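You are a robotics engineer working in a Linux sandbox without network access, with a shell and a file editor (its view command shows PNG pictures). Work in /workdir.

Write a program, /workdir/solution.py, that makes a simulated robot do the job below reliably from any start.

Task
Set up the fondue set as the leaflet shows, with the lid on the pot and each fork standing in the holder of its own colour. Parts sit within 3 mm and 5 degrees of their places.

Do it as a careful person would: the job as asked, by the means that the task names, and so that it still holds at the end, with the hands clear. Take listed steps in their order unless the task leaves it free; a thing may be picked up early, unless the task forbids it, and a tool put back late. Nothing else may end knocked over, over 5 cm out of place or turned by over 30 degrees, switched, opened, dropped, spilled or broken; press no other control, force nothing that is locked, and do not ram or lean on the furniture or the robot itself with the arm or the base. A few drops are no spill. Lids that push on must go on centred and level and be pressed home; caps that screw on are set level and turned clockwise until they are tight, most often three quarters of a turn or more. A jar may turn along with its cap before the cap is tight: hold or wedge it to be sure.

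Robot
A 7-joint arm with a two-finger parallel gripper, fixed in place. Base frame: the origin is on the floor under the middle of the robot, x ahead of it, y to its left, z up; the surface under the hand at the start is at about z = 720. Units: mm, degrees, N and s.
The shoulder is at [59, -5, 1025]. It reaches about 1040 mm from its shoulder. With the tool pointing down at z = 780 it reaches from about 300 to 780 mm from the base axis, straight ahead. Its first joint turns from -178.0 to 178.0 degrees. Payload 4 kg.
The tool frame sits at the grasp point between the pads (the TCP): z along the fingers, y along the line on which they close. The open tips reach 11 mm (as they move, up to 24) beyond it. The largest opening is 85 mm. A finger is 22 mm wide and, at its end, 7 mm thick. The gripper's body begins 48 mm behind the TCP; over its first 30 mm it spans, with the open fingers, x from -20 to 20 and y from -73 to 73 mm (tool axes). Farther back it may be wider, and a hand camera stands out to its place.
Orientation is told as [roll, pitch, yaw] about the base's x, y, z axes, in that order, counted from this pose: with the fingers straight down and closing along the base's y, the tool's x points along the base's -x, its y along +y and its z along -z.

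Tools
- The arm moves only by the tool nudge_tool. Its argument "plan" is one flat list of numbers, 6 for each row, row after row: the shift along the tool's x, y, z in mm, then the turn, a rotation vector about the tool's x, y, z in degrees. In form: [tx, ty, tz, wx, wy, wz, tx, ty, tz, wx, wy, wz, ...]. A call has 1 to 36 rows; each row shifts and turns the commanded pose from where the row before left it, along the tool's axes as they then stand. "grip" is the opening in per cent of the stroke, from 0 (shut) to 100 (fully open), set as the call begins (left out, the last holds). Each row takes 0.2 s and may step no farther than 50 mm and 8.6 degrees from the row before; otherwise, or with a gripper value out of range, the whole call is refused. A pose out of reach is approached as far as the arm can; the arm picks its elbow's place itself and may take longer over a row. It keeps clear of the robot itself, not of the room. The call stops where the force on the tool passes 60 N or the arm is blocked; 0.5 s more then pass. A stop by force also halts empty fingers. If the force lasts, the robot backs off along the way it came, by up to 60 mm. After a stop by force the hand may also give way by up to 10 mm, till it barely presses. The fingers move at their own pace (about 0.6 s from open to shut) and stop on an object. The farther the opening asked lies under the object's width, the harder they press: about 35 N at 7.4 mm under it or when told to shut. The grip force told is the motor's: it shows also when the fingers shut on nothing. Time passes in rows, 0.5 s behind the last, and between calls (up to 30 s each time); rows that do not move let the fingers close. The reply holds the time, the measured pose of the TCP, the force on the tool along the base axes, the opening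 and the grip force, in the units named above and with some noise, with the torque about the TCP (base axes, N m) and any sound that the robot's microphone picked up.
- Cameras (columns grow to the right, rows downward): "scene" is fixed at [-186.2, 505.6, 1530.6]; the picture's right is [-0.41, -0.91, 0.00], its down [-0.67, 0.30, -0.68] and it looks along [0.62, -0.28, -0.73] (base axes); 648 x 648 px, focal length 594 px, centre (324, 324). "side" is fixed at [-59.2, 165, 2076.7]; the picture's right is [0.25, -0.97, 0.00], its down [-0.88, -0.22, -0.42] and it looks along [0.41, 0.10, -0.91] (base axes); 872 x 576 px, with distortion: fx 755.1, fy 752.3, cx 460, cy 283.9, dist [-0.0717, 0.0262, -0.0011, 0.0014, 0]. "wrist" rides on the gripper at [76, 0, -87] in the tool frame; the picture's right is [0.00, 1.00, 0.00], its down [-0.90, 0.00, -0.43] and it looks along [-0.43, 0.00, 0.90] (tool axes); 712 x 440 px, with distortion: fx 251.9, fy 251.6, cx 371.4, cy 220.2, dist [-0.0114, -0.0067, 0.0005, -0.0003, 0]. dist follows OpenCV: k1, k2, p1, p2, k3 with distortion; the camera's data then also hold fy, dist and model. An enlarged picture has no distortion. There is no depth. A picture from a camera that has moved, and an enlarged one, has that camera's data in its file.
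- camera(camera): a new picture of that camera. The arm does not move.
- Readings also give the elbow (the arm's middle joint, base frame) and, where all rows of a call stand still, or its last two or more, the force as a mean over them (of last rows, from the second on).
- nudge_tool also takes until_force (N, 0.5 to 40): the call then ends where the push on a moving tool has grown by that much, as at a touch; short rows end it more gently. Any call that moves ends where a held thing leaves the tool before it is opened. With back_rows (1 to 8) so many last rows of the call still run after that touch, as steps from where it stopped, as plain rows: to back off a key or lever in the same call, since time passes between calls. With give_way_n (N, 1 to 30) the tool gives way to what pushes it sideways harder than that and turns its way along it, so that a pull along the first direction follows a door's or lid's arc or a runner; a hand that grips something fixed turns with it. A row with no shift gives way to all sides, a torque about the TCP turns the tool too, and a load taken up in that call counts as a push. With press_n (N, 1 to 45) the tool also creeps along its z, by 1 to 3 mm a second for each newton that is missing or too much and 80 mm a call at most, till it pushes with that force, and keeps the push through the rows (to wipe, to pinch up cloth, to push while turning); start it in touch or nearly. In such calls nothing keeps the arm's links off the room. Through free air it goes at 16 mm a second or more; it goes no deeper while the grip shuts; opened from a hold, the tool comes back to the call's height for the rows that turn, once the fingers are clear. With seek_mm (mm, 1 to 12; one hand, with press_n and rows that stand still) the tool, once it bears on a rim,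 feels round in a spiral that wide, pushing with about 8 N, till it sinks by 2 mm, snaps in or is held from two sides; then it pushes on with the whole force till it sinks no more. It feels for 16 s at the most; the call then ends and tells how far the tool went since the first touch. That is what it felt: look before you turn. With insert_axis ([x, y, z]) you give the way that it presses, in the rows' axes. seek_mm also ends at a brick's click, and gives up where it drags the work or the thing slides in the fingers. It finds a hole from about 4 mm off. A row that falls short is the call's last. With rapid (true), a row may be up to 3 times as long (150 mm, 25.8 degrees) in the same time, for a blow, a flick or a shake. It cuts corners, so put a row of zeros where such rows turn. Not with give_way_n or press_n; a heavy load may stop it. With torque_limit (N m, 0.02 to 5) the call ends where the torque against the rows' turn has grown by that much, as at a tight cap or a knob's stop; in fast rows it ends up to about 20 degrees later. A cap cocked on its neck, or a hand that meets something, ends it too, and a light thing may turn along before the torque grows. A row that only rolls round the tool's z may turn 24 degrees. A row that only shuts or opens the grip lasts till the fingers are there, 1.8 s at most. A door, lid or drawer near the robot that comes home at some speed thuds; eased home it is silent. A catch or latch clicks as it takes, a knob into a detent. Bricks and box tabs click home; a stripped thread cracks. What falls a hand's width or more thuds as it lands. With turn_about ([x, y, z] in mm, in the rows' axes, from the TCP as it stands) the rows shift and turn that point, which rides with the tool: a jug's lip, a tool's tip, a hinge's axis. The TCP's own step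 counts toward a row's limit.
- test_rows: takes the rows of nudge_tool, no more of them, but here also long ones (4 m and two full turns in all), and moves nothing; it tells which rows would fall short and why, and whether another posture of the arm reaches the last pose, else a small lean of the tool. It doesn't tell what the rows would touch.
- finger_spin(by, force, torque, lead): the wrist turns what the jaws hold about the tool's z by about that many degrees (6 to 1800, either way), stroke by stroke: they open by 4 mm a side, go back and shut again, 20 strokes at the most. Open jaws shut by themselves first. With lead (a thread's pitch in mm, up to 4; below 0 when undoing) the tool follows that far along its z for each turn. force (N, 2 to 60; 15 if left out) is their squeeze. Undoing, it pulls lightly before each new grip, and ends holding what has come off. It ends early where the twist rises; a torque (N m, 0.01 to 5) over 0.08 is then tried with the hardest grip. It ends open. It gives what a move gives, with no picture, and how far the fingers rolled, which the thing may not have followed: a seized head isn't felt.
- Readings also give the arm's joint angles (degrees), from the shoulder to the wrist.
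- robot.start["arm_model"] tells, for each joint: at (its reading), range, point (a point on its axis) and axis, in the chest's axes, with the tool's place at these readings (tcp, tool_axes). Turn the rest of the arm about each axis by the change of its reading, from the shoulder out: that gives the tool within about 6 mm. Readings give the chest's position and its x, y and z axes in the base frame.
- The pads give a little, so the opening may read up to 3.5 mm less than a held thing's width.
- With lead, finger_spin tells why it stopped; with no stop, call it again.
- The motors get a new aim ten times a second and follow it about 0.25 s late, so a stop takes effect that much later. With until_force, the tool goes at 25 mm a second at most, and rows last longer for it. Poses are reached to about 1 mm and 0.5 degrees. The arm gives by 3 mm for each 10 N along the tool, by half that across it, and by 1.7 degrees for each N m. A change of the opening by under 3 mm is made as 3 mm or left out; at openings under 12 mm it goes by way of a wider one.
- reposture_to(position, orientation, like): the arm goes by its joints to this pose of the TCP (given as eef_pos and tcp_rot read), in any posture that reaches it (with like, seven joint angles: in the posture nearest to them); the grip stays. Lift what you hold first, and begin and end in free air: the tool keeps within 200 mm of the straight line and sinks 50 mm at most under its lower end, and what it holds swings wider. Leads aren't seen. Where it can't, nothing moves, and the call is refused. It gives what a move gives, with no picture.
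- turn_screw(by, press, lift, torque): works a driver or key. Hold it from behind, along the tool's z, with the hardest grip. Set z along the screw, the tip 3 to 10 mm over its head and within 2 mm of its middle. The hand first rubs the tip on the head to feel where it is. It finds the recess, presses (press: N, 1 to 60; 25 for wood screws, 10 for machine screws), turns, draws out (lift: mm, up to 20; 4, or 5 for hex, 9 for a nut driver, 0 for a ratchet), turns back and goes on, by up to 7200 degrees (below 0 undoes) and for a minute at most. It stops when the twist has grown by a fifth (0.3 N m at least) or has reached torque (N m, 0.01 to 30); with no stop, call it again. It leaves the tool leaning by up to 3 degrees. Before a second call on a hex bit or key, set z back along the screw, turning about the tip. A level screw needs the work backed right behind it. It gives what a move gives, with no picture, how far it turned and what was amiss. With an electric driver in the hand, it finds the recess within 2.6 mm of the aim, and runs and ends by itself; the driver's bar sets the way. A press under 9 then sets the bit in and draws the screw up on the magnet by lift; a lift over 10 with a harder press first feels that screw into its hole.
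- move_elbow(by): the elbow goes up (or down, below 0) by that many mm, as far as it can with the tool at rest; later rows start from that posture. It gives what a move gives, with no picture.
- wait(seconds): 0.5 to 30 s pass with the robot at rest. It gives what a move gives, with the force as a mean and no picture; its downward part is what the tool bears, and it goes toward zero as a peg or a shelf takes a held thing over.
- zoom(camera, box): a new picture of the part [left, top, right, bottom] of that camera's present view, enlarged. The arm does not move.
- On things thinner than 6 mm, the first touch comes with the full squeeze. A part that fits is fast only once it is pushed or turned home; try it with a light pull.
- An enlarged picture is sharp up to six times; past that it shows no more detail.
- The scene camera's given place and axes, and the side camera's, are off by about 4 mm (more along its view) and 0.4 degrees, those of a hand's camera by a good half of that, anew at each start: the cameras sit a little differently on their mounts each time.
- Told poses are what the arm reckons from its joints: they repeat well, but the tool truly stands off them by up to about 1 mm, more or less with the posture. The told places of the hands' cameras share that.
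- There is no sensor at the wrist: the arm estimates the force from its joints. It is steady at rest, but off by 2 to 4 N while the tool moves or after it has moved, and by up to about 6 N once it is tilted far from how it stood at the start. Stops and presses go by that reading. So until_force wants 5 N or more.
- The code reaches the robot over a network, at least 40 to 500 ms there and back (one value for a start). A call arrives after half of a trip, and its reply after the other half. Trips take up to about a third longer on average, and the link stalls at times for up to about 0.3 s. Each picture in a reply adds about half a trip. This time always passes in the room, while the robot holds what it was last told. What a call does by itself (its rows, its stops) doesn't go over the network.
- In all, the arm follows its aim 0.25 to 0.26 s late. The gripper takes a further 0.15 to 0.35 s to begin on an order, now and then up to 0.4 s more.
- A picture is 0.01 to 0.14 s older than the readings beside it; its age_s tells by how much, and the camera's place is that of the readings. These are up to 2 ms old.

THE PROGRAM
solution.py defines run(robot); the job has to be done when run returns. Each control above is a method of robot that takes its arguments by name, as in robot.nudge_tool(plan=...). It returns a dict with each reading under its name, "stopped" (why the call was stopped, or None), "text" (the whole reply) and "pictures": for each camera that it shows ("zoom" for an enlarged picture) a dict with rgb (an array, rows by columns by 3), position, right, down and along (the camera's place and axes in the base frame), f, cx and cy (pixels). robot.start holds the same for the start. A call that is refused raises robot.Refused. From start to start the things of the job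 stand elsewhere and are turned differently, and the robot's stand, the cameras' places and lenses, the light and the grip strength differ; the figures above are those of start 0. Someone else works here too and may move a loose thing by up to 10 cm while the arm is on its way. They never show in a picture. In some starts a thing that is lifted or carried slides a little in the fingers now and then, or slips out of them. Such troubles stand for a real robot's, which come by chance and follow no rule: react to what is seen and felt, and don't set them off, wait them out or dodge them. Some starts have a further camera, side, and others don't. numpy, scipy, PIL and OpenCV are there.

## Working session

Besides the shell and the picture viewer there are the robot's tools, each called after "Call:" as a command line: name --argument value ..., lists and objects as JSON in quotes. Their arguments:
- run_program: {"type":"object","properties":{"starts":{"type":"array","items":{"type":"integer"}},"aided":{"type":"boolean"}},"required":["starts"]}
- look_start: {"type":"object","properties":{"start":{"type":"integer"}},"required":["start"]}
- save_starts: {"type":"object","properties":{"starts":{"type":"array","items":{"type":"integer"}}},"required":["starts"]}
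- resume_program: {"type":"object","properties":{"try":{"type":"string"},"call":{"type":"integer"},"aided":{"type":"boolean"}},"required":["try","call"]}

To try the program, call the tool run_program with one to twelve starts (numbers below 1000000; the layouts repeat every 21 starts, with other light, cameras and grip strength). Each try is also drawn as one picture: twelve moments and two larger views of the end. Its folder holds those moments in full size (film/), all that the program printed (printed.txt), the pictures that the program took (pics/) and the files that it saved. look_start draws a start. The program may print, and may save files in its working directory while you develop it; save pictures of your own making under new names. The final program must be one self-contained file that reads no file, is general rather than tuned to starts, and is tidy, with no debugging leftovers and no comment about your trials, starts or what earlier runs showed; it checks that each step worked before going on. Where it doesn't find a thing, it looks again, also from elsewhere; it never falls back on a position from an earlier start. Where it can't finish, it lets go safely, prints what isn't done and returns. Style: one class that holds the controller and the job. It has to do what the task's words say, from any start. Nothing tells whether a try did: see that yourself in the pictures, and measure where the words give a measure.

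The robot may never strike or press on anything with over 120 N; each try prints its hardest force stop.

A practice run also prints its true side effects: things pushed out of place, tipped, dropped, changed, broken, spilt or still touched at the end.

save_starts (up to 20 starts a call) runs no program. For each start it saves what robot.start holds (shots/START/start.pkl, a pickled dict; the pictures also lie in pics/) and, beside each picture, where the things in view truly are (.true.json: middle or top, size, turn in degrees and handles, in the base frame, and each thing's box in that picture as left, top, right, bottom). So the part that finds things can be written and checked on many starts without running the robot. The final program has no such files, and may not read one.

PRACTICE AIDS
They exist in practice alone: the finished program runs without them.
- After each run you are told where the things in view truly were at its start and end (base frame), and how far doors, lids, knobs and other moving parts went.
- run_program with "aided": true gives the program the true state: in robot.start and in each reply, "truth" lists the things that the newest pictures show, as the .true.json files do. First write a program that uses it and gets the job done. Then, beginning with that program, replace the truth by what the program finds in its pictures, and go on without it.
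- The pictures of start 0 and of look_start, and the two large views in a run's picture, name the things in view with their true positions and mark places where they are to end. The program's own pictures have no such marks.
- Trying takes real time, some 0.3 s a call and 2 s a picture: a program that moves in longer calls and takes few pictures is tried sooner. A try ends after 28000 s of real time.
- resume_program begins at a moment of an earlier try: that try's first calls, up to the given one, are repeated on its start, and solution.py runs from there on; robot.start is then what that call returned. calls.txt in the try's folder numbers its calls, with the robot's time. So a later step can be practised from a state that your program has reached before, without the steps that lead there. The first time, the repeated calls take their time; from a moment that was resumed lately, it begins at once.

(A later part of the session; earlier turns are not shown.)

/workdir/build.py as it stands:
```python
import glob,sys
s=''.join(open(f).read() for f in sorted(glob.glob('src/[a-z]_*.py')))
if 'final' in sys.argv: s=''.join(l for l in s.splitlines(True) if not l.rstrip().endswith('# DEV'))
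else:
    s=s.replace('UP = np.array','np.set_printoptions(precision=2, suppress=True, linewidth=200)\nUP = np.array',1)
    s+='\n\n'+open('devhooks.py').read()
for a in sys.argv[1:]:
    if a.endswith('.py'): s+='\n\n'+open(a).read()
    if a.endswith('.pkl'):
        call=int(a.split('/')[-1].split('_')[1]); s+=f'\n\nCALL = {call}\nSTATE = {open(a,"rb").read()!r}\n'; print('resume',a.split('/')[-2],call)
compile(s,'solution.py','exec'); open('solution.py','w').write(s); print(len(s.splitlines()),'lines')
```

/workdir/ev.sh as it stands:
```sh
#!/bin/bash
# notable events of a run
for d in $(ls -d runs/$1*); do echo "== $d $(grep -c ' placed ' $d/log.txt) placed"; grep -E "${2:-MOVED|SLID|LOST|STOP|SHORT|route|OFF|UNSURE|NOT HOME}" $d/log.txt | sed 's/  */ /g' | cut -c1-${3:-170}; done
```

Call:
resume_program --try "038_start132" --call 42

```text
start 132: the program ran to its end; ended at 211 s after 48 calls; force stops 0; side effects: none; picture: runs/039_start132/film.png
truly, at the start (base frame, mm): fondue stand base middle [471.0, 225.0, 749.0], turned -42.0 degrees; burner cup middle [265.0, 183.0, 734.0], turned -67.0 degrees; fuel tin middle [346.0, 108.0, 738.0], turned -20.0 degrees; flame collar middle [419.0, 33.0, 728.0], turned -46.0 degrees; bowed leg middle [413.0, 568.0, 781.0], turned 42.0 degrees; bowed leg middle [447.0, 529.0, 781.0], turned 42.0 degrees; bowed leg middle [482.0, 490.0, 781.0], turned 42.0 degrees; pot ring middle [342.0, 413.0, 725.0], turned -23.0 degrees; fondue pot middle [703.0, 118.0, 751.0], turned 121.0 degrees; pot lid middle [573.0, -21.0, 740.0], turned -56.0 degrees; red fondue fork middle [254.0, 338.0, 808.0], turned -45.0 degrees; yellow fondue fork middle [192.0, 338.0, 808.0], turned -45.0 degrees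; green fondue fork middle [284.0, 308.0, 808.0], turned -45.0 degrees; blue fondue fork middle [222.0, 307.0, 808.0], turned -45.0 degrees; white fondue fork middle [253.0, 277.0, 808.0], turned -45.0 degrees; orange fondue fork middle [223.0, 369.0, 808.0], turned -45.0 degrees
truly, at the end (base frame, mm): fondue stand base middle [471.0, 225.0, 749.0], turned -42.0 degrees; burner cup middle [470.0, 224.0, 743.0], turned -137.0 degrees; fuel tin middle [346.0, 108.0, 738.0], turned -20.0 degrees; flame collar middle [419.0, 33.0, 728.0], turned -46.0 degrees; bowed leg middle [413.0, 568.0, 781.0], turned 42.0 degrees; bowed leg middle [447.0, 529.0, 781.0], turned 42.0 degrees; bowed leg middle [482.0, 490.0, 781.0], turned 42.0 degrees; pot ring middle [342.0, 413.0, 725.0], turned -23.0 degrees; fondue pot middle [703.0, 118.0, 751.0], turned 121.0 degrees; pot lid middle [573.0, -21.0, 740.0], turned -56.0 degrees; red fondue fork middle [254.0, 338.0, 808.0], turned -45.0 degrees; yellow fondue fork middle [192.0, 338.0, 808.0], turned -45.0 degrees; green fondue fork middle [284.0, 308.0, 808.0], turned -45.0 degrees; blue fondue fork middle [222.0, 307.0, 808.0], turned -45.0 degrees; white fondue fork middle [253.0, 277.0, 808.0], turned -45.0 degrees; orange fondue fork middle [223.0, 369.0, 808.0], turned -45.0 degrees
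```

```bash
cd /workdir && sed 's/  */ /g' runs/039_start132/log.txt | cut -c1-200
```

```text
 121.3 #51 on stack cup 0.0
 121.3 #51 again cup [(0.61, [239, 159, 734], 1), (0.61, [239, 159, 734], 1), (0.61, [239, 159, 734], 1), (0.3, [239, 160, 750], 110)] []
 135.7 #57 options [0.65 0.65 0.65 0.18 0.19 0.19 0.18 0.19 0.16 0.18 0.2 0.2 0.12 0.09 0.15 0.65 0.65 0.65 0.09 0.09 0.07 0.15 0.07 0.06 0.07 0.06 0.07]
 135.7 #57 closely cup 0.65 [238.84 158.95 734.86] 
 135.7 #57 grasp cup twist -26.19 lean 11.45 bend 20.91 width 54 cost 0.0
 146.3 #60 fit cup [-8.59 2.18 0.08 0. 0.02 0.09] support 0.06
 146.3 #60 LOST cup [251.8 161.3 797.9]
 157.9 #67 on stack cup 0.0
 157.9 #67 again cup [(0.57, [221, 236, 734], 1), (0.57, [221, 236, 734], 1), (0.56, [221, 236, 734], 1), (0.21, [91, 13, 741], 19)] []
 173.2 #73 options [0.61 0.61 0.61 0.21 0.08 0.11 0.2 0.05 0.35 0.1 0.2 0.05 0.1 0.08 0.11 0.61 0.61 0.61 0.2 0.05 0.04 0.05 0.07 0.14 0.11 0.05 0.12]
 173.2 #73 closely cup 0.61 [220.36 236.29 734.05] 
 173.2 #73 UNSEATED cup [-249.82 22.57 -9.05 0.13 -0.31 -2.49] 
 173.2 #73 grasp cup twist 97.67 lean 35.81 bend 40.53 width 6 cost 30
 188.7 #76 fit cup [-0.23 -0.15 0.03 -0.05 0.06 -0.08] support 0.59
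 188.7 #76 
 193.1 #78 gripped 7.2 [ 0.01 0.65 -0.31 -0.01 0.06 -0.19] [0.1, -1.3, 1.2] 28.3
 194.6 #80 hold SLID [ 1.05 -0.3 -3.87 0.49 -9.86 2.31] foot [-6.46 -1.22 -6.2 ] [0.26 0.51 0.54 0.53 0.35 0.31 0.28] 7.2
 194.6 #80 
 194.6 #80 lower cup twist 66.1 lean 45.93 bend 47.91
 194.6 #80 way cup 80 60
 202.0 #84 hold SLID [-3.13 0.56 1.81 -0.48 -0.12 1.53] foot [-3.86 0.58 1.58] [0.4 0.43 0.5 0.49 0.45 0.42 0.31] 6.8
 202.0 #84 
 202.0 #85 fit base [-0.27 0.15 -0.38 -0.01 -0.01 0. ] support 0.76
 207.1 #87 lowered [ 0.01 0.69 -0.88 0.02 -0.08 0.18] [-0.8, 0.7, 5.1] [-0.38, 0.11, 0.12] 145.3
 210.5 #90 fit cup [-0.16 -1.62 1.05 0.07 0.07 -0. ] support 0.78
 210.5 #90 placed cup [-0.15 -0.93 0.17 0.07 -0.02 0.18] 
```

```bash
cd /workdir && python3 build.py
```

```text
1763 lines
```

Call:
run_program --starts '[136,137,138,139,140,141,142,143,144,145,147,148]' --aided false

```text
start 136: the program ran to its end; ended at 645 s after 307 calls; force stops 0; side effects: none; picture: runs/040_start136/film.png
truly, at the start (base frame, mm): fondue stand base middle [587.0, 205.0, 749.0], turned -47.0 degrees; burner cup middle [355.0, 152.0, 734.0], turned -160.0 degrees; fuel tin middle [437.0, 81.0, 738.0], turned 177.0 degrees; flame collar middle [694.0, 344.0, 728.0], turned 78.0 degrees; bowed leg middle [539.0, 528.0, 781.0], turned 41.0 degrees; bowed leg middle [573.0, 489.0, 781.0], turned 41.0 degrees; bowed leg middle [608.0, 450.0, 781.0], turned 41.0 degrees; pot ring middle [448.0, 385.0, 725.0], turned -19.0 degrees; fondue pot middle [810.0, 64.0, 751.0], turned 177.0 degrees; pot lid middle [647.0, -54.0, 740.0], turned 38.0 degrees; red fondue fork middle [360.0, 303.0, 808.0], turned -45.0 degrees; yellow fondue fork middle [298.0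, 302.0, 808.0], turned -45.0 degrees; green fondue fork middle [390.0, 272.0, 808.0], turned -45.0 degrees; blue fondue fork middle [328.0, 272.0, 808.0], turned -45.0 degrees; white fondue fork middle [359.0, 242.0, 808.0], turned -45.0 degrees; orange fondue fork middle [329.0, 333.0, 808.0], turned -45.0 degrees
truly, at the end (base frame, mm): fondue stand base middle [587.0, 205.0, 749.0], turned -47.0 degrees; burner cup middle [587.0, 204.0, 743.0], turned -133.0 degrees; fuel tin middle [586.0, 205.0, 751.0], turned -171.0 degrees; flame collar middle [587.0, 205.0, 765.0], turned 72.0 degrees; bowed leg middle [534.0, 156.0, 778.0], turned -137.0 degrees; bowed leg middle [571.0, 274.0, 778.0], turned 103.0 degrees; bowed leg middle [655.0, 183.0, 778.0], turned -17.0 degrees; pot ring middle [581.0, 199.0, 819.0], turned -47.0 degrees; fondue pot middle [587.0, 205.0, 849.0], turned -137.0 degrees; pot lid middle [587.0, 205.0, 894.0], turned 65.0 degrees; red fondue fork middle [521.0, 278.0, 812.0], turned 178.0 degrees; yellow fondue fork middle [493.0, 247.0, 811.0], turned -18.0 degrees; green fondue fork middle [483.0, 201.0, 812.0], turned -137.0 degrees; blue fondue fork middle [573.0, 104.0, 811.0], turned -138.0 degrees; white fondue fork middle [620.0, 105.0, 812.0], turned -78.0 degrees; orange fondue fork middle [660.0, 129.0, 811.0], turned -92.0 degrees
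The fondue set is set up.

start 137: the program ran to its end; ended at 560 s after 324 calls; force stops 0; side effects: none; picture: runs/040_start137/film.png
truly, at the start (base frame, mm): fondue stand base middle [585.0, 210.0, 749.0], turned -45.0 degrees; burner cup middle [404.0, 148.0, 734.0], turned 41.0 degrees; fuel tin middle [313.0, 186.0, 738.0], turned 128.0 degrees; flame collar middle [509.0, 40.0, 728.0], turned -45.0 degrees; bowed leg middle [557.0, 502.0, 781.0], turned 53.0 degrees; bowed leg middle [599.0, 470.0, 781.0], turned 53.0 degrees; bowed leg middle [640.0, 439.0, 781.0], turned 53.0 degrees; pot ring middle [448.0, 377.0, 725.0], turned -23.0 degrees; fondue pot middle [861.0, 93.0, 751.0], turned -172.0 degrees; pot lid middle [681.0, -93.0, 740.0], turned -2.0 degrees; red fondue fork middle [351.0, 300.0, 808.0], turned -38.0 degrees; yellow fondue fork middle [290.0, 292.0, 808.0], turned -38.0 degrees; green fondue fork middle [385.0, 273.0, 808.0], turned -38.0 degrees; blue fondue fork middle [324.0, 265.0, 808.0], turned -38.0 degrees; white fondue fork middle [357.0, 239.0, 808.0], turned -38.0 degrees; orange fondue fork middle [317.0, 326.0, 808.0], turned -38.0 degrees
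truly, at the end (base frame, mm): fondue stand base middle [585.0, 210.0, 749.0], turned -45.0 degrees; burner cup middle [585.0, 211.0, 743.0], turned 86.0 degrees; fuel tin middle [586.0, 211.0, 751.0], turned 142.0 degrees; flame collar middle [586.0, 210.0, 765.0], turned -45.0 degrees; bowed leg middle [534.0, 160.0, 778.0], turned -135.0 degrees; bowed leg middle [566.0, 279.0, 778.0], turned 105.0 degrees; bowed leg middle [654.0, 192.0, 778.0], turned -15.0 degrees; pot ring middle [579.0, 204.0, 819.0], turned -45.0 degrees; fondue pot middle [584.0, 210.0, 849.0], turned -135.0 degrees; pot lid middle [585.0, 210.0, 894.0], turned 28.0 degrees; red fondue fork middle [514.0, 278.0, 811.0], turned 179.0 degrees; yellow fondue fork middle [489.0, 245.0, 811.0], turned -60.0 degrees; green fondue fork middle [480.0, 200.0, 812.0], turned -134.0 degrees; blue fondue fork middle [575.0, 105.0, 812.0], turned -133.0 degrees; white fondue fork middle [622.0, 115.0, 812.0], turned -60.0 degrees; orange fondue fork middle [661.0, 137.0, 811.0], turned -87.0 degrees
The fondue set is set up.

start 138: the program ran to its end; ended at 531 s after 308 calls; force stops 0; side effects: none; picture: runs/040_start138/film.png
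truly, at the start (base frame, mm): fondue stand base middle [566.0, 233.0, 749.0], turned -45.0 degrees; burner cup middle [344.0, 203.0, 734.0], turned 133.0 degrees; fuel tin middle [415.0, 140.0, 738.0], turned -67.0 degrees; flame collar middle [496.0, 51.0, 728.0], turned 57.0 degrees; bowed leg middle [553.0, 534.0, 781.0], turned 41.0 degrees; bowed leg middle [587.0, 495.0, 781.0], turned 41.0 degrees; bowed leg middle [621.0, 456.0, 781.0], turned 41.0 degrees; pot ring middle [408.0, 423.0, 725.0], turned -25.0 degrees; fondue pot middle [791.0, 132.0, 751.0], turned -119.0 degrees; pot lid middle [656.0, -33.0, 740.0], turned 111.0 degrees; red fondue fork middle [314.0, 340.0, 808.0], turned -48.0 degrees; yellow fondue fork middle [253.0, 342.0, 808.0], turned -48.0 degrees; green fondue fork middle [343.0, 308.0, 808.0], turned -48.0 degrees; blue fondue fork middle [281.0, 310.0, 808.0], turned -48.0 degrees; white fondue fork middle [310.0, 278.0, 808.0], turned -48.0 degrees; orange fondue fork middle [285.0, 372.0, 808.0], turned -48.0 degrees
truly, at the end (base frame, mm): fondue stand base middle [566.0, 233.0, 749.0], turned -45.0 degrees; burner cup middle [567.0, 233.0, 743.0], turned 148.0 degrees; fuel tin middle [567.0, 233.0, 751.0], turned -98.0 degrees; flame collar middle [567.0, 232.0, 765.0], turned 74.0 degrees; bowed leg middle [516.0, 183.0, 778.0], turned -135.0 degrees; bowed leg middle [548.0, 302.0, 778.0], turned 105.0 degrees; bowed leg middle [635.0, 214.0, 778.0], turned -15.0 degrees; pot ring middle [560.0, 227.0, 819.0], turned -45.0 degrees; fondue pot middle [567.0, 234.0, 849.0], turned -135.0 degrees; pot lid middle [566.0, 233.0, 894.0], turned 141.0 degrees; red fondue fork middle [499.0, 305.0, 812.0], turned 0.0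 degrees; yellow fondue fork middle [472.0, 265.0, 812.0], turned -31.0 degrees; green fondue fork middle [464.0, 224.0, 811.0], turned -136.0 degrees; blue fondue fork middle [561.0, 133.0, 812.0], turned -134.0 degrees; white fondue fork middle [600.0, 139.0, 812.0], turned 119.0 degrees; orange fondue fork middle [637.0, 160.0, 811.0], turned -91.0 degrees
The fondue set is set up.

start 139: the program ran to its end; ended at 614 s after 350 calls; force stops 0; side effects: none; picture: runs/040_start139/film.png
truly, at the start (base frame, mm): fondue stand base middle [508.0, 378.0, 749.0], turned -46.0 degrees; burner cup middle [212.0, 375.0, 734.0], turned -145.0 degrees; fuel tin middle [324.0, 330.0, 738.0], turned -69.0 degrees; flame collar middle [445.0, 193.0, 728.0], turned -72.0 degrees; bowed leg middle [435.0, 697.0, 781.0], turned 42.0 degrees; bowed leg middle [470.0, 658.0, 781.0], turned 42.0 degrees; bowed leg middle [505.0, 620.0, 781.0], turned 42.0 degrees; pot ring middle [335.0, 566.0, 725.0], turned -47.0 degrees; fondue pot middle [762.0, 207.0, 751.0], turned 7.0 degrees; pot lid middle [551.0, 105.0, 740.0], turned 47.0 degrees; red fondue fork middle [254.0, 480.0, 808.0], turned -45.0 degrees; yellow fondue fork middle [192.0, 479.0, 808.0], turned -45.0 degrees; green fondue fork middle [284.0, 449.0, 808.0], turned -45.0 degrees; blue fondue fork middle [222.0, 449.0, 808.0], turned -45.0 degrees; white fondue fork middle [253.0, 418.0, 808.0], turned -45.0 degrees; orange fondue fork middle [223.0, 510.0, 808.0], turned -45.0 degrees
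truly, at the end (base frame, mm): fondue stand base middle [508.0, 378.0, 749.0], turned -46.0 degrees; burner cup middle [508.0, 378.0, 743.0], turned 4.0 degrees; fuel tin middle [509.0, 378.0, 751.0], turned -71.0 degrees; flame collar middle [509.0, 378.0, 765.0], turned -46.0 degrees; bowed leg middle [457.0, 329.0, 778.0], turned -136.0 degrees; bowed leg middle [491.0, 448.0, 778.0], turned 104.0 degrees; bowed leg middle [577.0, 359.0, 778.0], turned -16.0 degrees; pot ring middle [502.0, 372.0, 819.0], turned -46.0 degrees; fondue pot middle [508.0, 378.0, 849.0], turned 44.0 degrees; pot lid middle [508.0, 378.0, 894.0], turned 76.0 degrees; red fondue fork middle [441.0, 451.0, 812.0], turned -16.0 degrees; yellow fondue fork middle [415.0, 415.0, 812.0], turned -25.0 degrees; green fondue fork middle [409.0, 374.0, 812.0], turned -136.0 degrees; blue fondue fork middle [501.0, 279.0, 812.0], turned -136.0 degrees; white fondue fork middle [542.0, 282.0, 811.0], turned -76.0 degrees; orange fondue fork middle [583.0, 305.0, 811.0], turned -92.0 degrees
The fondue set is set up.

start 140: the program ran to its end; ended at 641 s after 327 calls; force stops 0; side effects: none; picture: runs/040_start140/film.png
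truly, at the start (base frame, mm): fondue stand base middle [474.0, 285.0, 749.0], turned -42.0 degrees; burner cup middle [241.0, 249.0, 734.0], turned 166.0 degrees; fuel tin middle [285.0, 181.0, 738.0], turned -47.0 degrees; flame collar middle [365.0, 100.0, 728.0], turned -49.0 degrees; bowed leg middle [386.0, 605.0, 781.0], turned 40.0 degrees; bowed leg middle [419.0, 566.0, 781.0], turned 40.0 degrees; bowed leg middle [453.0, 526.0, 781.0], turned 40.0 degrees; pot ring middle [305.0, 458.0, 725.0], turned -25.0 degrees; fondue pot middle [711.0, 147.0, 751.0], turned 122.0 degrees; pot lid middle [532.0, 40.0, 740.0], turned -128.0 degrees; red fondue fork middle [201.0, 383.0, 808.0], turned -47.0 degrees; yellow fondue fork middle [139.0, 385.0, 808.0], turned -47.0 degrees; green fondue fork middle [230.0, 352.0, 808.0], turned -47.0 degrees; blue fondue fork middle [169.0, 353.0, 808.0], turned -47.0 degrees; white fondue fork middle [198.0, 322.0, 808.0], turned -47.0 degrees; orange fondue fork middle [171.0, 415.0, 808.0], turned -47.0 degrees
truly, at the end (base frame, mm): fondue stand base middle [474.0, 285.0, 749.0], turned -42.0 degrees; burner cup middle [474.0, 285.0, 743.0], turned -176.0 degrees; fuel tin middle [474.0, 285.0, 751.0], turned -60.0 degrees; flame collar middle [474.0, 284.0, 765.0], turned -12.0 degrees; bowed leg middle [426.0, 232.0, 778.0], turned -132.0 degrees; bowed leg middle [452.0, 353.0, 778.0], turned 108.0 degrees; bowed leg middle [544.0, 270.0, 778.0], turned -12.0 degrees; pot ring middle [468.0, 278.0, 819.0], turned -42.0 degrees; fondue pot middle [474.0, 285.0, 849.0], turned -132.0 degrees; pot lid middle [475.0, 285.0, 894.0], turned -95.0 degrees; red fondue fork middle [399.0, 357.0, 811.0], turned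 2.0 degrees; yellow fondue fork middle [377.0, 319.0, 811.0], turned 3.0 degrees; green fondue fork middle [371.0, 273.0, 811.0], turned -132.0 degrees; blue fondue fork middle [468.0, 185.0, 811.0], turned -132.0 degrees; white fondue fork middle [514.0, 191.0, 811.0], turned 123.0 degrees; orange fondue fork middle [549.0, 216.0, 811.0], turned -88.0 degrees
The fondue set is set up.

start 141: the program ran to its end; ended at 626 s after 313 calls; force stops 0; side effects: none; picture: runs/040_start141/film.png
truly, at the start (base frame, mm): fondue stand base middle [452.0, 271.0, 749.0], turned -46.0 degrees; burner cup middle [234.0, 225.0, 734.0], turned -51.0 degrees; fuel tin middle [310.0, 179.0, 738.0], turned -56.0 degrees; flame collar middle [372.0, 115.0, 728.0], turned 50.0 degrees; bowed leg middle [408.0, 590.0, 781.0], turned 47.0 degrees; bowed leg middle [446.0, 555.0, 781.0], turned 47.0 degrees; bowed leg middle [484.0, 519.0, 781.0], turned 47.0 degrees; pot ring middle [320.0, 452.0, 725.0], turned 55.0 degrees; fondue pot middle [654.0, 100.0, 751.0], turned 35.0 degrees; pot lid middle [479.0, -22.0, 740.0], turned -59.0 degrees; red fondue fork middle [203.0, 361.0, 808.0], turned -47.0 degrees; yellow fondue fork middle [141.0, 362.0, 808.0], turned -47.0 degrees; green fondue fork middle [232.0, 329.0, 808.0], turned -47.0 degrees; blue fondue fork middle [171.0, 331.0, 808.0], turned -47.0 degrees; white fondue fork middle [200.0, 299.0, 808.0], turned -47.0 degrees; orange fondue fork middle [173.0, 392.0, 808.0], turned -47.0 degrees
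truly, at the end (base frame, mm): fondue stand base middle [452.0, 271.0, 749.0], turned -46.0 degrees; burner cup middle [452.0, 271.0, 743.0], turned -38.0 degrees; fuel tin middle [453.0, 271.0, 751.0], turned -27.0 degrees; flame collar middle [453.0, 271.0, 765.0], turned 74.0 degrees; bowed leg middle [401.0, 221.0, 778.0], turned -136.0 degrees; bowed leg middle [434.0, 340.0, 778.0], turned 104.0 degrees; bowed leg middle [521.0, 251.0, 778.0], turned -16.0 degrees; pot ring middle [460.0, 268.0, 819.0], turned 74.0 degrees; fondue pot middle [452.0, 271.0, 849.0], turned 43.0 degrees; pot lid middle [453.0, 271.0, 894.0], turned -30.0 degrees; red fondue fork middle [384.0, 344.0, 812.0], turned -1.0 degrees; yellow fondue fork middle [360.0, 310.0, 811.0], turned -46.0 degrees; green fondue fork middle [348.0, 266.0, 811.0], turned -135.0 degrees; blue fondue fork middle [441.0, 170.0, 811.0], turned -137.0 degrees; white fondue fork middle [485.0, 175.0, 811.0], turned 89.0 degrees; orange fondue fork middle [527.0, 198.0, 811.0], turned -93.0 degrees
The fondue set is set up.

start 142: the program ran to its end; ended at 641 s after 307 calls; force stops 0; side effects: none; picture: runs/040_start142/film.png
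truly, at the start (base frame, mm): fondue stand base middle [479.0, 245.0, 749.0], turned -45.0 degrees; burner cup middle [212.0, 213.0, 734.0], turned -33.0 degrees; fuel tin middle [290.0, 177.0, 738.0], turned 21.0 degrees; flame collar middle [496.0, 22.0, 728.0], turned -18.0 degrees; bowed leg middle [444.0, 571.0, 781.0], turned 42.0 degrees; bowed leg middle [479.0, 532.0, 781.0], turned 42.0 degrees; bowed leg middle [513.0, 494.0, 781.0], turned 42.0 degrees; pot ring middle [342.0, 413.0, 725.0], turned -23.0 degrees; fondue pot middle [790.0, 67.0, 751.0], turned -19.0 degrees; pot lid middle [607.0, -59.0, 740.0], turned -35.0 degrees; red fondue fork middle [254.0, 338.0, 808.0], turned -45.0 degrees; yellow fondue fork middle [192.0, 338.0, 808.0], turned -45.0 degrees; green fondue fork middle [284.0, 308.0, 808.0], turned -45.0 degrees; blue fondue fork middle [222.0, 307.0, 808.0], turned -45.0 degrees; white fondue fork middle [253.0, 277.0, 808.0], turned -45.0 degrees; orange fondue fork middle [223.0, 369.0, 808.0], turned -45.0 degrees
truly, at the end (base frame, mm): fondue stand base middle [479.0, 245.0, 749.0], turned -45.0 degrees; burner cup middle [479.0, 246.0, 743.0], turned 132.0 degrees; fuel tin middle [479.0, 246.0, 751.0], turned 50.0 degrees; flame collar middle [479.0, 246.0, 765.0], turned 15.0 degrees; bowed leg middle [428.0, 195.0, 778.0], turned -135.0 degrees; bowed leg middle [460.0, 314.0, 778.0], turned 105.0 degrees; bowed leg middle [548.0, 227.0, 778.0], turned -15.0 degrees; pot ring middle [473.0, 239.0, 819.0], turned -45.0 degrees; fondue pot middle [479.0, 245.0, 849.0], turned 45.0 degrees; pot lid middle [480.0, 246.0, 894.0], turned -5.0 degrees; red fondue fork middle [410.0, 317.0, 812.0], turned -1.0 degrees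; yellow fondue fork middle [385.0, 278.0, 812.0], turned -46.0 degrees; green fondue fork middle [377.0, 236.0, 811.0], turned -135.0 degrees; blue fondue fork middle [467.0, 141.0, 812.0], turned 45.0 degrees; white fondue fork middle [512.0, 147.0, 812.0], turned 90.0 degrees; orange fondue fork middle [555.0, 172.0, 811.0], turned -108.0 degrees
The fondue set is set up.

start 143: the program ran to its end; ended at 546 s after 305 calls; force stops 0; side effects: none; picture: runs/040_start143/film.png
truly, at the start (base frame, mm): fondue stand base middle [549.0, 245.0, 749.0], turned -45.0 degrees; burner cup middle [360.0, 202.0, 734.0], turned 36.0 degrees; fuel tin middle [435.0, 98.0, 738.0], turned -37.0 degrees; flame collar middle [524.0, 39.0, 728.0], turned 131.0 degrees; bowed leg middle [524.0, 537.0, 781.0], turned 40.0 degrees; bowed leg middle [557.0, 497.0, 781.0], turned 40.0 degrees; bowed leg middle [591.0, 458.0, 781.0], turned 40.0 degrees; pot ring middle [415.0, 411.0, 725.0], turned -28.0 degrees; fondue pot middle [829.0, 79.0, 751.0], turned -48.0 degrees; pot lid middle [656.0, -13.0, 740.0], turned 41.0 degrees; red fondue fork middle [285.0, 335.0, 808.0], turned -38.0 degrees; yellow fondue fork middle [224.0, 326.0, 808.0], turned -38.0 degrees; green fondue fork middle [319.0, 308.0, 808.0], turned -38.0 degrees; blue fondue fork middle [258.0, 300.0, 808.0], turned -38.0 degrees; white fondue fork middle [292.0, 274.0, 808.0], turned -38.0 degrees; orange fondue fork middle [251.0, 361.0, 808.0], turned -38.0 degrees
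truly, at the end (base frame, mm): fondue stand base middle [549.0, 245.0, 749.0], turned -45.0 degrees; burner cup middle [550.0, 246.0, 743.0], turned 6.0 degrees; fuel tin middle [550.0, 245.0, 751.0], turned -70.0 degrees; flame collar middle [550.0, 245.0, 765.0], turned 135.0 degrees; bowed leg middle [499.0, 195.0, 778.0], turned -135.0 degrees; bowed leg middle [531.0, 314.0, 778.0], turned 105.0 degrees; bowed leg middle [618.0, 227.0, 778.0], turned -15.0 degrees; pot ring middle [543.0, 240.0, 819.0], turned -45.0 degrees; fondue pot middle [550.0, 246.0, 849.0], turned 44.0 degrees; pot lid middle [550.0, 245.0, 894.0], turned 71.0 degrees; red fondue fork middle [477.0, 319.0, 812.0], turned -180.0 degrees; yellow fondue fork middle [450.0, 282.0, 812.0], turned -28.0 degrees; green fondue fork middle [447.0, 236.0, 811.0], turned -135.0 degrees; blue fondue fork middle [543.0, 141.0, 812.0], turned 135.0 degrees; white fondue fork middle [586.0, 146.0, 812.0], turned -75.0 degrees; orange fondue fork middle [621.0, 174.0, 812.0], turned -91.0 degrees
The fondue set is set up.

start 144: the program ran to its end; ended at 794 s after 360 calls; force stops 0; side effects: none; picture: runs/040_start144/film.png
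truly, at the start (base frame, mm): fondue stand base middle [527.0, 241.0, 749.0], turned -48.0 degrees; burner cup middle [309.0, 211.0, 734.0], turned -154.0 degrees; fuel tin middle [362.0, 144.0, 738.0], turned -38.0 degrees; flame collar middle [397.0, 64.0, 728.0], turned -45.0 degrees; bowed leg middle [438.0, 575.0, 781.0], turned 39.0 degrees; bowed leg middle [470.0, 534.0, 781.0], turned 39.0 degrees; bowed leg middle [503.0, 494.0, 781.0], turned 39.0 degrees; pot ring middle [362.0, 426.0, 725.0], turned -142.0 degrees; fondue pot middle [757.0, 60.0, 751.0], turned 152.0 degrees; pot lid middle [578.0, -39.0, 740.0], turned 0.0 degrees; red fondue fork middle [242.0, 334.0, 808.0], turned -49.0 degrees; yellow fondue fork middle [180.0, 338.0, 808.0], turned -49.0 degrees; green fondue fork middle [270.0, 302.0, 808.0], turned -49.0 degrees; blue fondue fork middle [208.0, 305.0, 808.0], turned -49.0 degrees; white fondue fork middle [237.0, 273.0, 808.0], turned -49.0 degrees; orange fondue fork middle [213.0, 367.0, 808.0], turned -49.0 degrees
truly, at the end (base frame, mm): fondue stand base middle [527.0, 241.0, 749.0], turned -48.0 degrees; burner cup middle [527.0, 242.0, 743.0], turned -141.0 degrees; fuel tin middle [527.0, 241.0, 751.0], turned -26.0 degrees; flame collar middle [526.0, 241.0, 765.0], turned -48.0 degrees; bowed leg middle [474.0, 194.0, 778.0], turned -138.0 degrees; bowed leg middle [512.0, 311.0, 778.0], turned 102.0 degrees; bowed leg middle [595.0, 219.0, 778.0], turned -18.0 degrees; pot ring middle [526.0, 250.0, 819.0], turned -168.0 degrees; fondue pot middle [527.0, 241.0, 849.0], turned -139.0 degrees; pot lid middle [527.0, 240.0, 894.0], turned 27.0 degrees; red fondue fork middle [459.0, 313.0, 811.0], turned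 177.0 degrees; yellow fondue fork middle [436.0, 282.0, 812.0], turned 130.0 degrees; green fondue fork middle [428.0, 235.0, 811.0], turned -138.0 degrees; blue fondue fork middle [515.0, 143.0, 812.0], turned -138.0 degrees; white fondue fork middle [559.0, 141.0, 812.0], turned 84.0 degrees; orange fondue fork middle [596.0, 169.0, 811.0], turned 172.0 degrees
The fondue set is set up.

start 145: the program ran to its end; ended at 740 s after 348 calls; force stops 0; side effects: none; picture: runs/040_start145/film.png
truly, at the start (base frame, mm): fondue stand base middle [549.0, 245.0, 749.0], turned -45.0 degrees; burner cup middle [316.0, 204.0, 734.0], turned 137.0 degrees; fuel tin middle [412.0, 120.0, 738.0], turned 32.0 degrees; flame collar middle [500.0, 46.0, 728.0], turned -43.0 degrees; bowed leg middle [511.0, 546.0, 781.0], turned 48.0 degrees; bowed leg middle [550.0, 511.0, 781.0], turned 48.0 degrees; bowed leg middle [588.0, 477.0, 781.0], turned 48.0 degrees; pot ring middle [413.0, 413.0, 725.0], turned -23.0 degrees; fondue pot middle [819.0, 85.0, 751.0], turned -19.0 degrees; pot lid middle [656.0, -48.0, 740.0], turned -178.0 degrees; red fondue fork middle [324.0, 338.0, 808.0], turned -45.0 degrees; yellow fondue fork middle [263.0, 338.0, 808.0], turned -45.0 degrees; green fondue fork middle [355.0, 308.0, 808.0], turned -45.0 degrees; blue fondue fork middle [293.0, 307.0, 808.0], turned -45.0 degrees; white fondue fork middle [324.0, 277.0, 808.0], turned -45.0 degrees; orange fondue fork middle [294.0, 369.0, 808.0], turned -45.0 degrees
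truly, at the end (base frame, mm): fondue stand base middle [549.0, 245.0, 749.0], turned -45.0 degrees; burner cup middle [550.0, 245.0, 743.0], turned 169.0 degrees; fuel tin middle [550.0, 244.0, 751.0], turned 32.0 degrees; flame collar middle [550.0, 245.0, 765.0], turned -15.0 degrees; bowed leg middle [499.0, 195.0, 778.0], turned -135.0 degrees; bowed leg middle [531.0, 314.0, 778.0], turned 105.0 degrees; bowed leg middle [618.0, 227.0, 778.0], turned -15.0 degrees; pot ring middle [543.0, 239.0, 819.0], turned -45.0 degrees; fondue pot middle [550.0, 245.0, 849.0], turned -134.0 degrees; pot lid middle [550.0, 245.0, 894.0], turned -148.0 degrees; red fondue fork middle [477.0, 318.0, 811.0], turned 0.0 degrees; yellow fondue fork middle [455.0, 284.0, 811.0], turned -30.0 degrees; green fondue fork middle [450.0, 233.0, 811.0], turned -135.0 degrees; blue fondue fork middle [540.0, 143.0, 812.0], turned -135.0 degrees; white fondue fork middle [584.0, 150.0, 811.0], turned 120.0 degrees; orange fondue fork middle [618.0, 175.0, 812.0], turned -90.0 degrees
The fondue set is set up.

start 147: the program ran to its end; ended at 559 s after 303 calls; force stops 0; side effects: none; picture: runs/040_start147/film.png
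truly, at the start (base frame, mm): fondue stand base middle [479.0, 316.0, 749.0], turned -45.0 degrees; burner cup middle [179.0, 298.0, 734.0], turned -131.0 degrees; fuel tin middle [272.0, 278.0, 738.0], turned -45.0 degrees; flame collar middle [386.0, 113.0, 728.0], turned 76.0 degrees; bowed leg middle [443.0, 624.0, 781.0], turned 40.0 degrees; bowed leg middle [476.0, 584.0, 781.0], turned 40.0 degrees; bowed leg middle [510.0, 545.0, 781.0], turned 40.0 degrees; pot ring middle [342.0, 484.0, 725.0], turned -23.0 degrees; fondue pot middle [706.0, 185.0, 751.0], turned 53.0 degrees; pot lid middle [563.0, 28.0, 740.0], turned -28.0 degrees; red fondue fork middle [242.0, 407.0, 808.0], turned -45.0 degrees; yellow fondue fork middle [181.0, 407.0, 808.0], turned -45.0 degrees; green fondue fork middle [272.0, 377.0, 808.0], turned -45.0 degrees; blue fondue fork middle [211.0, 376.0, 808.0], turned -45.0 degrees; white fondue fork middle [241.0, 346.0, 808.0], turned -45.0 degrees; orange fondue fork middle [212.0, 438.0, 808.0], turned -45.0 degrees
truly, at the end (base frame, mm): fondue stand base middle [479.0, 316.0, 749.0], turned -45.0 degrees; burner cup middle [479.0, 316.0, 743.0], turned -177.0 degrees; fuel tin middle [479.0, 316.0, 751.0], turned 119.0 degrees; flame collar middle [479.0, 315.0, 765.0], turned 105.0 degrees; bowed leg middle [428.0, 266.0, 778.0], turned -135.0 degrees; bowed leg middle [460.0, 385.0, 778.0], turned 105.0 degrees; bowed leg middle [548.0, 298.0, 778.0], turned -15.0 degrees; pot ring middle [473.0, 310.0, 819.0], turned -45.0 degrees; fondue pot middle [479.0, 317.0, 849.0], turned 45.0 degrees; pot lid middle [480.0, 317.0, 894.0], turned 2.0 degrees; red fondue fork middle [407.0, 384.0, 811.0], turned 0.0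 degrees; yellow fondue fork middle [383.0, 354.0, 812.0], turned -90.0 degrees; green fondue fork middle [375.0, 305.0, 812.0], turned -135.0 degrees; blue fondue fork middle [472.0, 217.0, 812.0], turned -135.0 degrees; white fondue fork middle [513.0, 220.0, 811.0], turned -75.0 degrees; orange fondue fork middle [553.0, 241.0, 812.0], turned -90.0 degrees
The fondue set is set up.

start 148: the program ran to its end; ended at 847 s after 432 calls; force stops 0; side effects: fo blue on the floor; picture: runs/040_start148/film.png
truly, at the start (base frame, mm): fondue stand base middle [514.0, 351.0, 749.0], turned -45.0 degrees; burner cup middle [295.0, 300.0, 734.0], turned 89.0 degrees; fuel tin middle [331.0, 211.0, 738.0], turned -9.0 degrees; flame collar middle [473.0, 141.0, 728.0], turned -23.0 degrees; bowed leg middle [498.0, 661.0, 781.0], turned 43.0 degrees; bowed leg middle [533.0, 622.0, 781.0], turned 43.0 degrees; bowed leg middle [569.0, 584.0, 781.0], turned 43.0 degrees; pot ring middle [378.0, 519.0, 725.0], turned -23.0 degrees; fondue pot middle [696.0, 199.0, 751.0], turned -48.0 degrees; pot lid middle [601.0, 59.0, 740.0], turned -53.0 degrees; red fondue fork middle [246.0, 436.0, 808.0], turned -49.0 degrees; yellow fondue fork middle [185.0, 439.0, 808.0], turned -49.0 degrees; green fondue fork middle [275.0, 404.0, 808.0], turned -49.0 degrees; blue fondue fork middle [213.0, 407.0, 808.0], turned -49.0 degrees; white fondue fork middle [242.0, 375.0, 808.0], turned -49.0 degrees; orange fondue fork middle [218.0, 468.0, 808.0], turned -49.0 degrees
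truly, at the end (base frame, mm): fondue stand base middle [514.0, 351.0, 749.0], turned -45.0 degrees; burner cup middle [515.0, 351.0, 743.0], turned 89.0 degrees; fuel tin middle [515.0, 351.0, 751.0], turned -39.0 degrees; flame collar middle [515.0, 351.0, 765.0], turned -16.0 degrees; bowed leg middle [464.0, 301.0, 778.0], turned -135.0 degrees; bowed leg middle [496.0, 420.0, 778.0], turned 105.0 degrees; bowed leg middle [583.0, 333.0, 778.0], turned -15.0 degrees; pot ring middle [508.0, 345.0, 819.0], turned -45.0 degrees; fondue pot middle [514.0, 352.0, 849.0], turned 45.0 degrees; pot lid middle [514.0, 351.0, 894.0], turned -8.0 degrees; red fondue fork middle [438.0, 424.0, 812.0], turned 0.0 degrees; yellow fondue fork middle [416.0, 383.0, 811.0], turned -47.0 degrees; green fondue fork middle [412.0, 342.0, 811.0], turned -135.0 degrees; blue fondue fork middle [238.0, 230.0, 6.0], turned -61.0 degrees; white fondue fork middle [548.0, 256.0, 811.0], turned -105.0 degrees; orange fondue fork middle [590.0, 279.0, 811.0], turned -91.0 degrees
Going on, though the blue fork is not to be found.
Not in place: blue fork.
```

```bash
cd /workdir && ./ev.sh 040 "NOT HOME|LOST|UNSEATED|ASTRAY|TIGHT|SHORT" 150; sed 's/  */ /g' runs/040_start148/log.txt | grep -n -B14 -A8 "LOST blue" | cut -c1-220 | head -70
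```

```text
== runs/040_start136 15 placed
== runs/040_start137 15 placed
 190.2 #104 UNSEATED first leg [ 3.16 0.33 -0.16 0.24 0.34 -0.11] 
== runs/040_start138 15 placed
== runs/040_start139 15 placed
 187.0 #96 LOST first leg [509.5 624.1 848.8]
 215.6 #109 UNSEATED first leg [167.74 -43.72 3.15 6.27 2.39 -61.69] 
 581.2 #327 UNSEATED yellow fork [ 1.9 -2.02 -3.91 2.08 0.16 -0.2 ] 
 592.4 #335 TIGHT route 1.52
== runs/040_start140 15 placed
 302.2 #148 LOST ring [271.2 522.6 795.3]
 326.7 #161 UNSEATED ring [117.09 163.95 -93.9 0.23 -0.11 16.87] 
== runs/040_start141 15 placed
== runs/040_start142 15 placed
== runs/040_start143 15 placed
== runs/040_start144 15 placed
 603.0 #277 LOST orange fork [ 400.2 380. 1070.1]
 631.4 #290 UNSEATED orange fork [ 47.14 320.54 -2.43 3.73 -89.98 3.73] 
 684.0 #311 UNSEATED orange fork [ 134.56 -237.05 -3.29 -4.94 -89.55 -4.97] 
 762.5 #344 NOT HOME
== runs/040_start145 15 placed
 113.0 #43 LOST cup [402.8 227.1 832.4]
 141.8 #56 UNSEATED cup [-168.31 6.66 -8.53 -0.24 0.09 0.03] 
 184.9 #76 LOST tin [411.1 118.8 807.4]
 213.1 #89 UNSEATED tin [-173.71 -58.25 -12.6 0.1 0.03 -0.01] 
== runs/040_start147 15 placed
== runs/040_start148 14 placed
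 314.2 #168 LOST pot [704.9 147.1 883.6]
 339.3 #181 UNSEATED pot [ 19.69 282.29 -98.11 0.04 0.11 -84.51] 
 532.3 #287 LOST blue fork [501.7 243.6 924.4]
 557.2 #300 UNSEATED blue fork [ 77.12 -14.46 4.09 2.27 -92.49 2.17] 
 576.2 #308 TIGHT route 0.16
 596.1 #310 SHORT [228.7, 389.9, 942.1] [25.4, 38.9, -0.3, 118.6, -69.2, 73.7, -17.5] 12.5
 603.6 #316 NOT HOME
 612.7 #323 NOT HOME
 640.5 #332 NOT HOME
 648.4 #337 LOST blue fork [245.9 351.8 945.9]
 673.9 #350 UNSEATED blue fork [ 205.95 -47.25 155.81 0.82 -179.84 0. ] 
 723.4 #371 LOST blue fork [336.4 169.8 954.9]
198- 501.0 #269 placed red fork [-0.52 -0.42 -0.73 0.18 2.92 0.2 ] 
199- 501.0 #269 grasp blue fork twist 61.68 lean 4.62 bend 41.95 width 13 cost 0.0
200- 506.0 #272 fit blue fork [ 0.29 1.01 -0.03 -0.05 -0.13 0. ] support 0.84
201- 506.0 #272 
202- 512.1 #275 gripped 12.8 [-0.26 0.39 0.44 0.17 0.11 0.15] [-0.9, 0.8, -0.3] 37.5
203- 514.4 #277 hold SLID [ -0.11 0.18 -16.91 0.22 -3.74 0.01] foot [-10. -0.41 -17.23] [0.2 0.61 0.34 0.27 0.22 0.24 0.2 ] 11.9
204- 514.4 #277 
205- 514.4 #277 lower blue fork twist 30.58 lean 3.86 bend 48.49
206- 514.4 #277 way blue fork 40 60
207- 521.6 #281 hold SLID [ 1.57 -0.18 -13.02 0.02 -7.64 -0.01] foot [-18.56 -0.24 -14.37] [0.23 0.56 0.37 0.33 0.28 0.21 0.21] 11.9
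208- 521.6 #281 
209- 521.6 #282 fit base [ 0.32 0.55 0.13 0. -0. 0.07] support 0.78
210- 529.2 #284 lowered [ 0.5 -0.84 -2.79 -0.27 -0.16 0.3 ] [-0.5, -0.3, -0.9] [0.12, -0.1, -0.06] 29.6
211- 532.3 #287 fit blue fork [ 0.13 -0.64 -0.01 5.63 1.57 0. ] support 0.2
212: 532.3 #287 LOST blue fork [501.7 243.6 924.4]
213- 543.6 #294 on stack blue fork 0.09
214- 543.6 #294 again blue fork [(0.65, [519, 237, 729], 92), (0.64, [519, 237, 729], 92), (0.64, [519, 237, 731], 93), (0.64, [519, 237, 729], 92)] []
215- 557.2 #300 options [0.61 0.6 0.61 0.43 0.43 0.43 0.61 0.61 0.56 0.13 0.44 0.62]
216- 557.2 #300 closely blue fork 0.61 [519.29 236.8 729.52] 
217- 557.2 #300 UNSEATED blue fork [ 77.12 -14.46 4.09 2.27 -92.49 2.17] 
218- 557.2 #300 grasp blue fork twist 39.63 lean 24.51 bend 19.13 width 13 cost 0.0
219- 568.6 #303 fit blue fork [-0.03 -1.83 -0.56 -0.57 0.07 0.02] support 0.56
220- 568.6 #303 
--
250-tcp_rot: [-8.5, -48.3, 141.2]
251-ft_force: [2.9, -2.1, 8.1]
252-mean force: [0.45, -2.61, 8.26]
253-wrist_torque: [0.62, -0.42, -0.26]
254-grip_width: 12.8
255-grasp_force: 38.4
256-joint angles: [34.0, 31.1, 0.3, 119.6, -62.5, 57.7, -27.5]
257-elbow: [243.9, 117.0, 1384.7]
258-joints a
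259- 640.5 #332 STOP stopped in row 2: the force on the tool changed by as much as was aske [217.1, 386.3, 907.5] [-0.5, -2.0, 0.8] 12.8
260- 640.5 #332 lowered [-3.78 -3.65 39.66 0.38 0.15 3.48] [-0.5, -2.0, 0.8] [0.2, -0.11, -0.12] -28.8
261- 640.5 #332 NOT HOME
262- 645.3 #334 STOP stopped in row 11: the force on the tool changed by as much as was ask [216.7, 386.1, 907.3] [0.1, -3.0, 0.3] 12.8
263- 648.4 #337 fit blue fork [-0.05 -0.34 -0.01 -1.07 -1.1 0. ] support 0.13
264: 648.4 #337 LOST blue fork [245.9 351.8 945.9]
265- 661.7 #344 on stack blue fork 0.0
266- 661.7 #344 again blue fork [(0.58, [300, 297, 802], 180), (0.19, [340, 240, 736], 98), (0.18, [336, 246, 736], 97), (0.17, [327, 259, 752], 86)] []
267- 673.9 #350 options [0.59 0.59 0.59 0.11 0.11 0.11 0.03 0.08 0.11 0.11 0.59 0.11]
268- 673.9 #350 closely blue fork 0.6 [300.06 297.53 802.35] 
269- 673.9 #350 UNSEATED blue fork [ 205.95 -47.25 155.81 0.82 -179.84 0. ] 
270- 673.9 #350 grasp blue fork twist 131.64 lean 44.85 bend 88.37 width 5 cost 10
271- 688.3 #353 fit blue fork [-0.56 0.13 -0.01 0.07 0.03 -0.17] support 0.62
272- 688.3 #353 
273- 693.2 #355 gripped 4.9 [ 0.48 0.41 -0. -0.1 -0.21 0.1 ] [-1.0, 0.7, 0.3] 34.6
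274- 694.6 #357 hold SLID [ 2.79 -0.51 -3.95 0.16 0.14 -0.47] foot [ 2.77 -0.77 -4.03] [0.47 0.53 0.48 0.48 0.43 0.37 0.38] 4.9
275- 694.6 #357 
276- 694.6 #357 spare [(33, [207.0, 262.0, 726.0], 90), (33, [373.0, 230.0, 726.0], 90), (32, [432.0, 121.0, 726.0], 90), (32, [350.0, 77.0, 726.0], 90)]
277- 694.6 #357 lower blue fork twist 102.95 lean 45.35 bend 45.0
278- 694.6 #357 way blue fork 40 0
279- 704.9 #361 hold firm [-0.09 -0.24 -0.06 0.11 -0.05 -0.2 ] foot [-0.08 -0.34 -0.03] [0.56 0.53 0.47 0.37 0.31 0.38 0.24] 4.9
280- 704.9 #361 
281- 709.0 #363 lowered [-3.23 -0.3 0.55 0.31 -0.06 0.06] [0.4, 1.2, 0.3] [-0.15, 0.23, -0.21] 2.4
282- 723.4 #371 options [0.01 0.01 0.01 0.01 0.01 0.01 0.03 0.03 0.04 0.03]
283- 723.4 #371 closely blue fork 0.04 [281.47 252.79 731.33] 
284: 723.4 #371 LOST blue fork [336.4 169.8 954.9]
285- 737.9 #378 on stack blue fork 0.0
286- 737.9 #378 again blue fork [(0.05, [323, 205, 727], 87), (0.05, [171, 134, 748], 99), (0.04, [303, 226, 727], 87), (0.04, [304, 224, 732], 84)] []
287- 757.5 #388 on stack blue fork 0.03
288- 757.5 #388 again blue fork [(0.09, [850, 387, 731], 85), (0.09, [707, 517, 727], 87), (0.08, [740, 489, 727], 87), (0.08, [745, 486, 727], 87)] []
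289- 757.5 #388 STOPPED the blue fork is not to be found
290- 771.4 #389 grasp orange fork twist -30.34 lean 4.8 bend 47.29 width 13 cost 0.0
291- 775.6 #392 fit orange fork [ 0.47 -0.46 -0.03 -1.23 -0.1 0. ] support 0.79
292- 775.6 #392 
```

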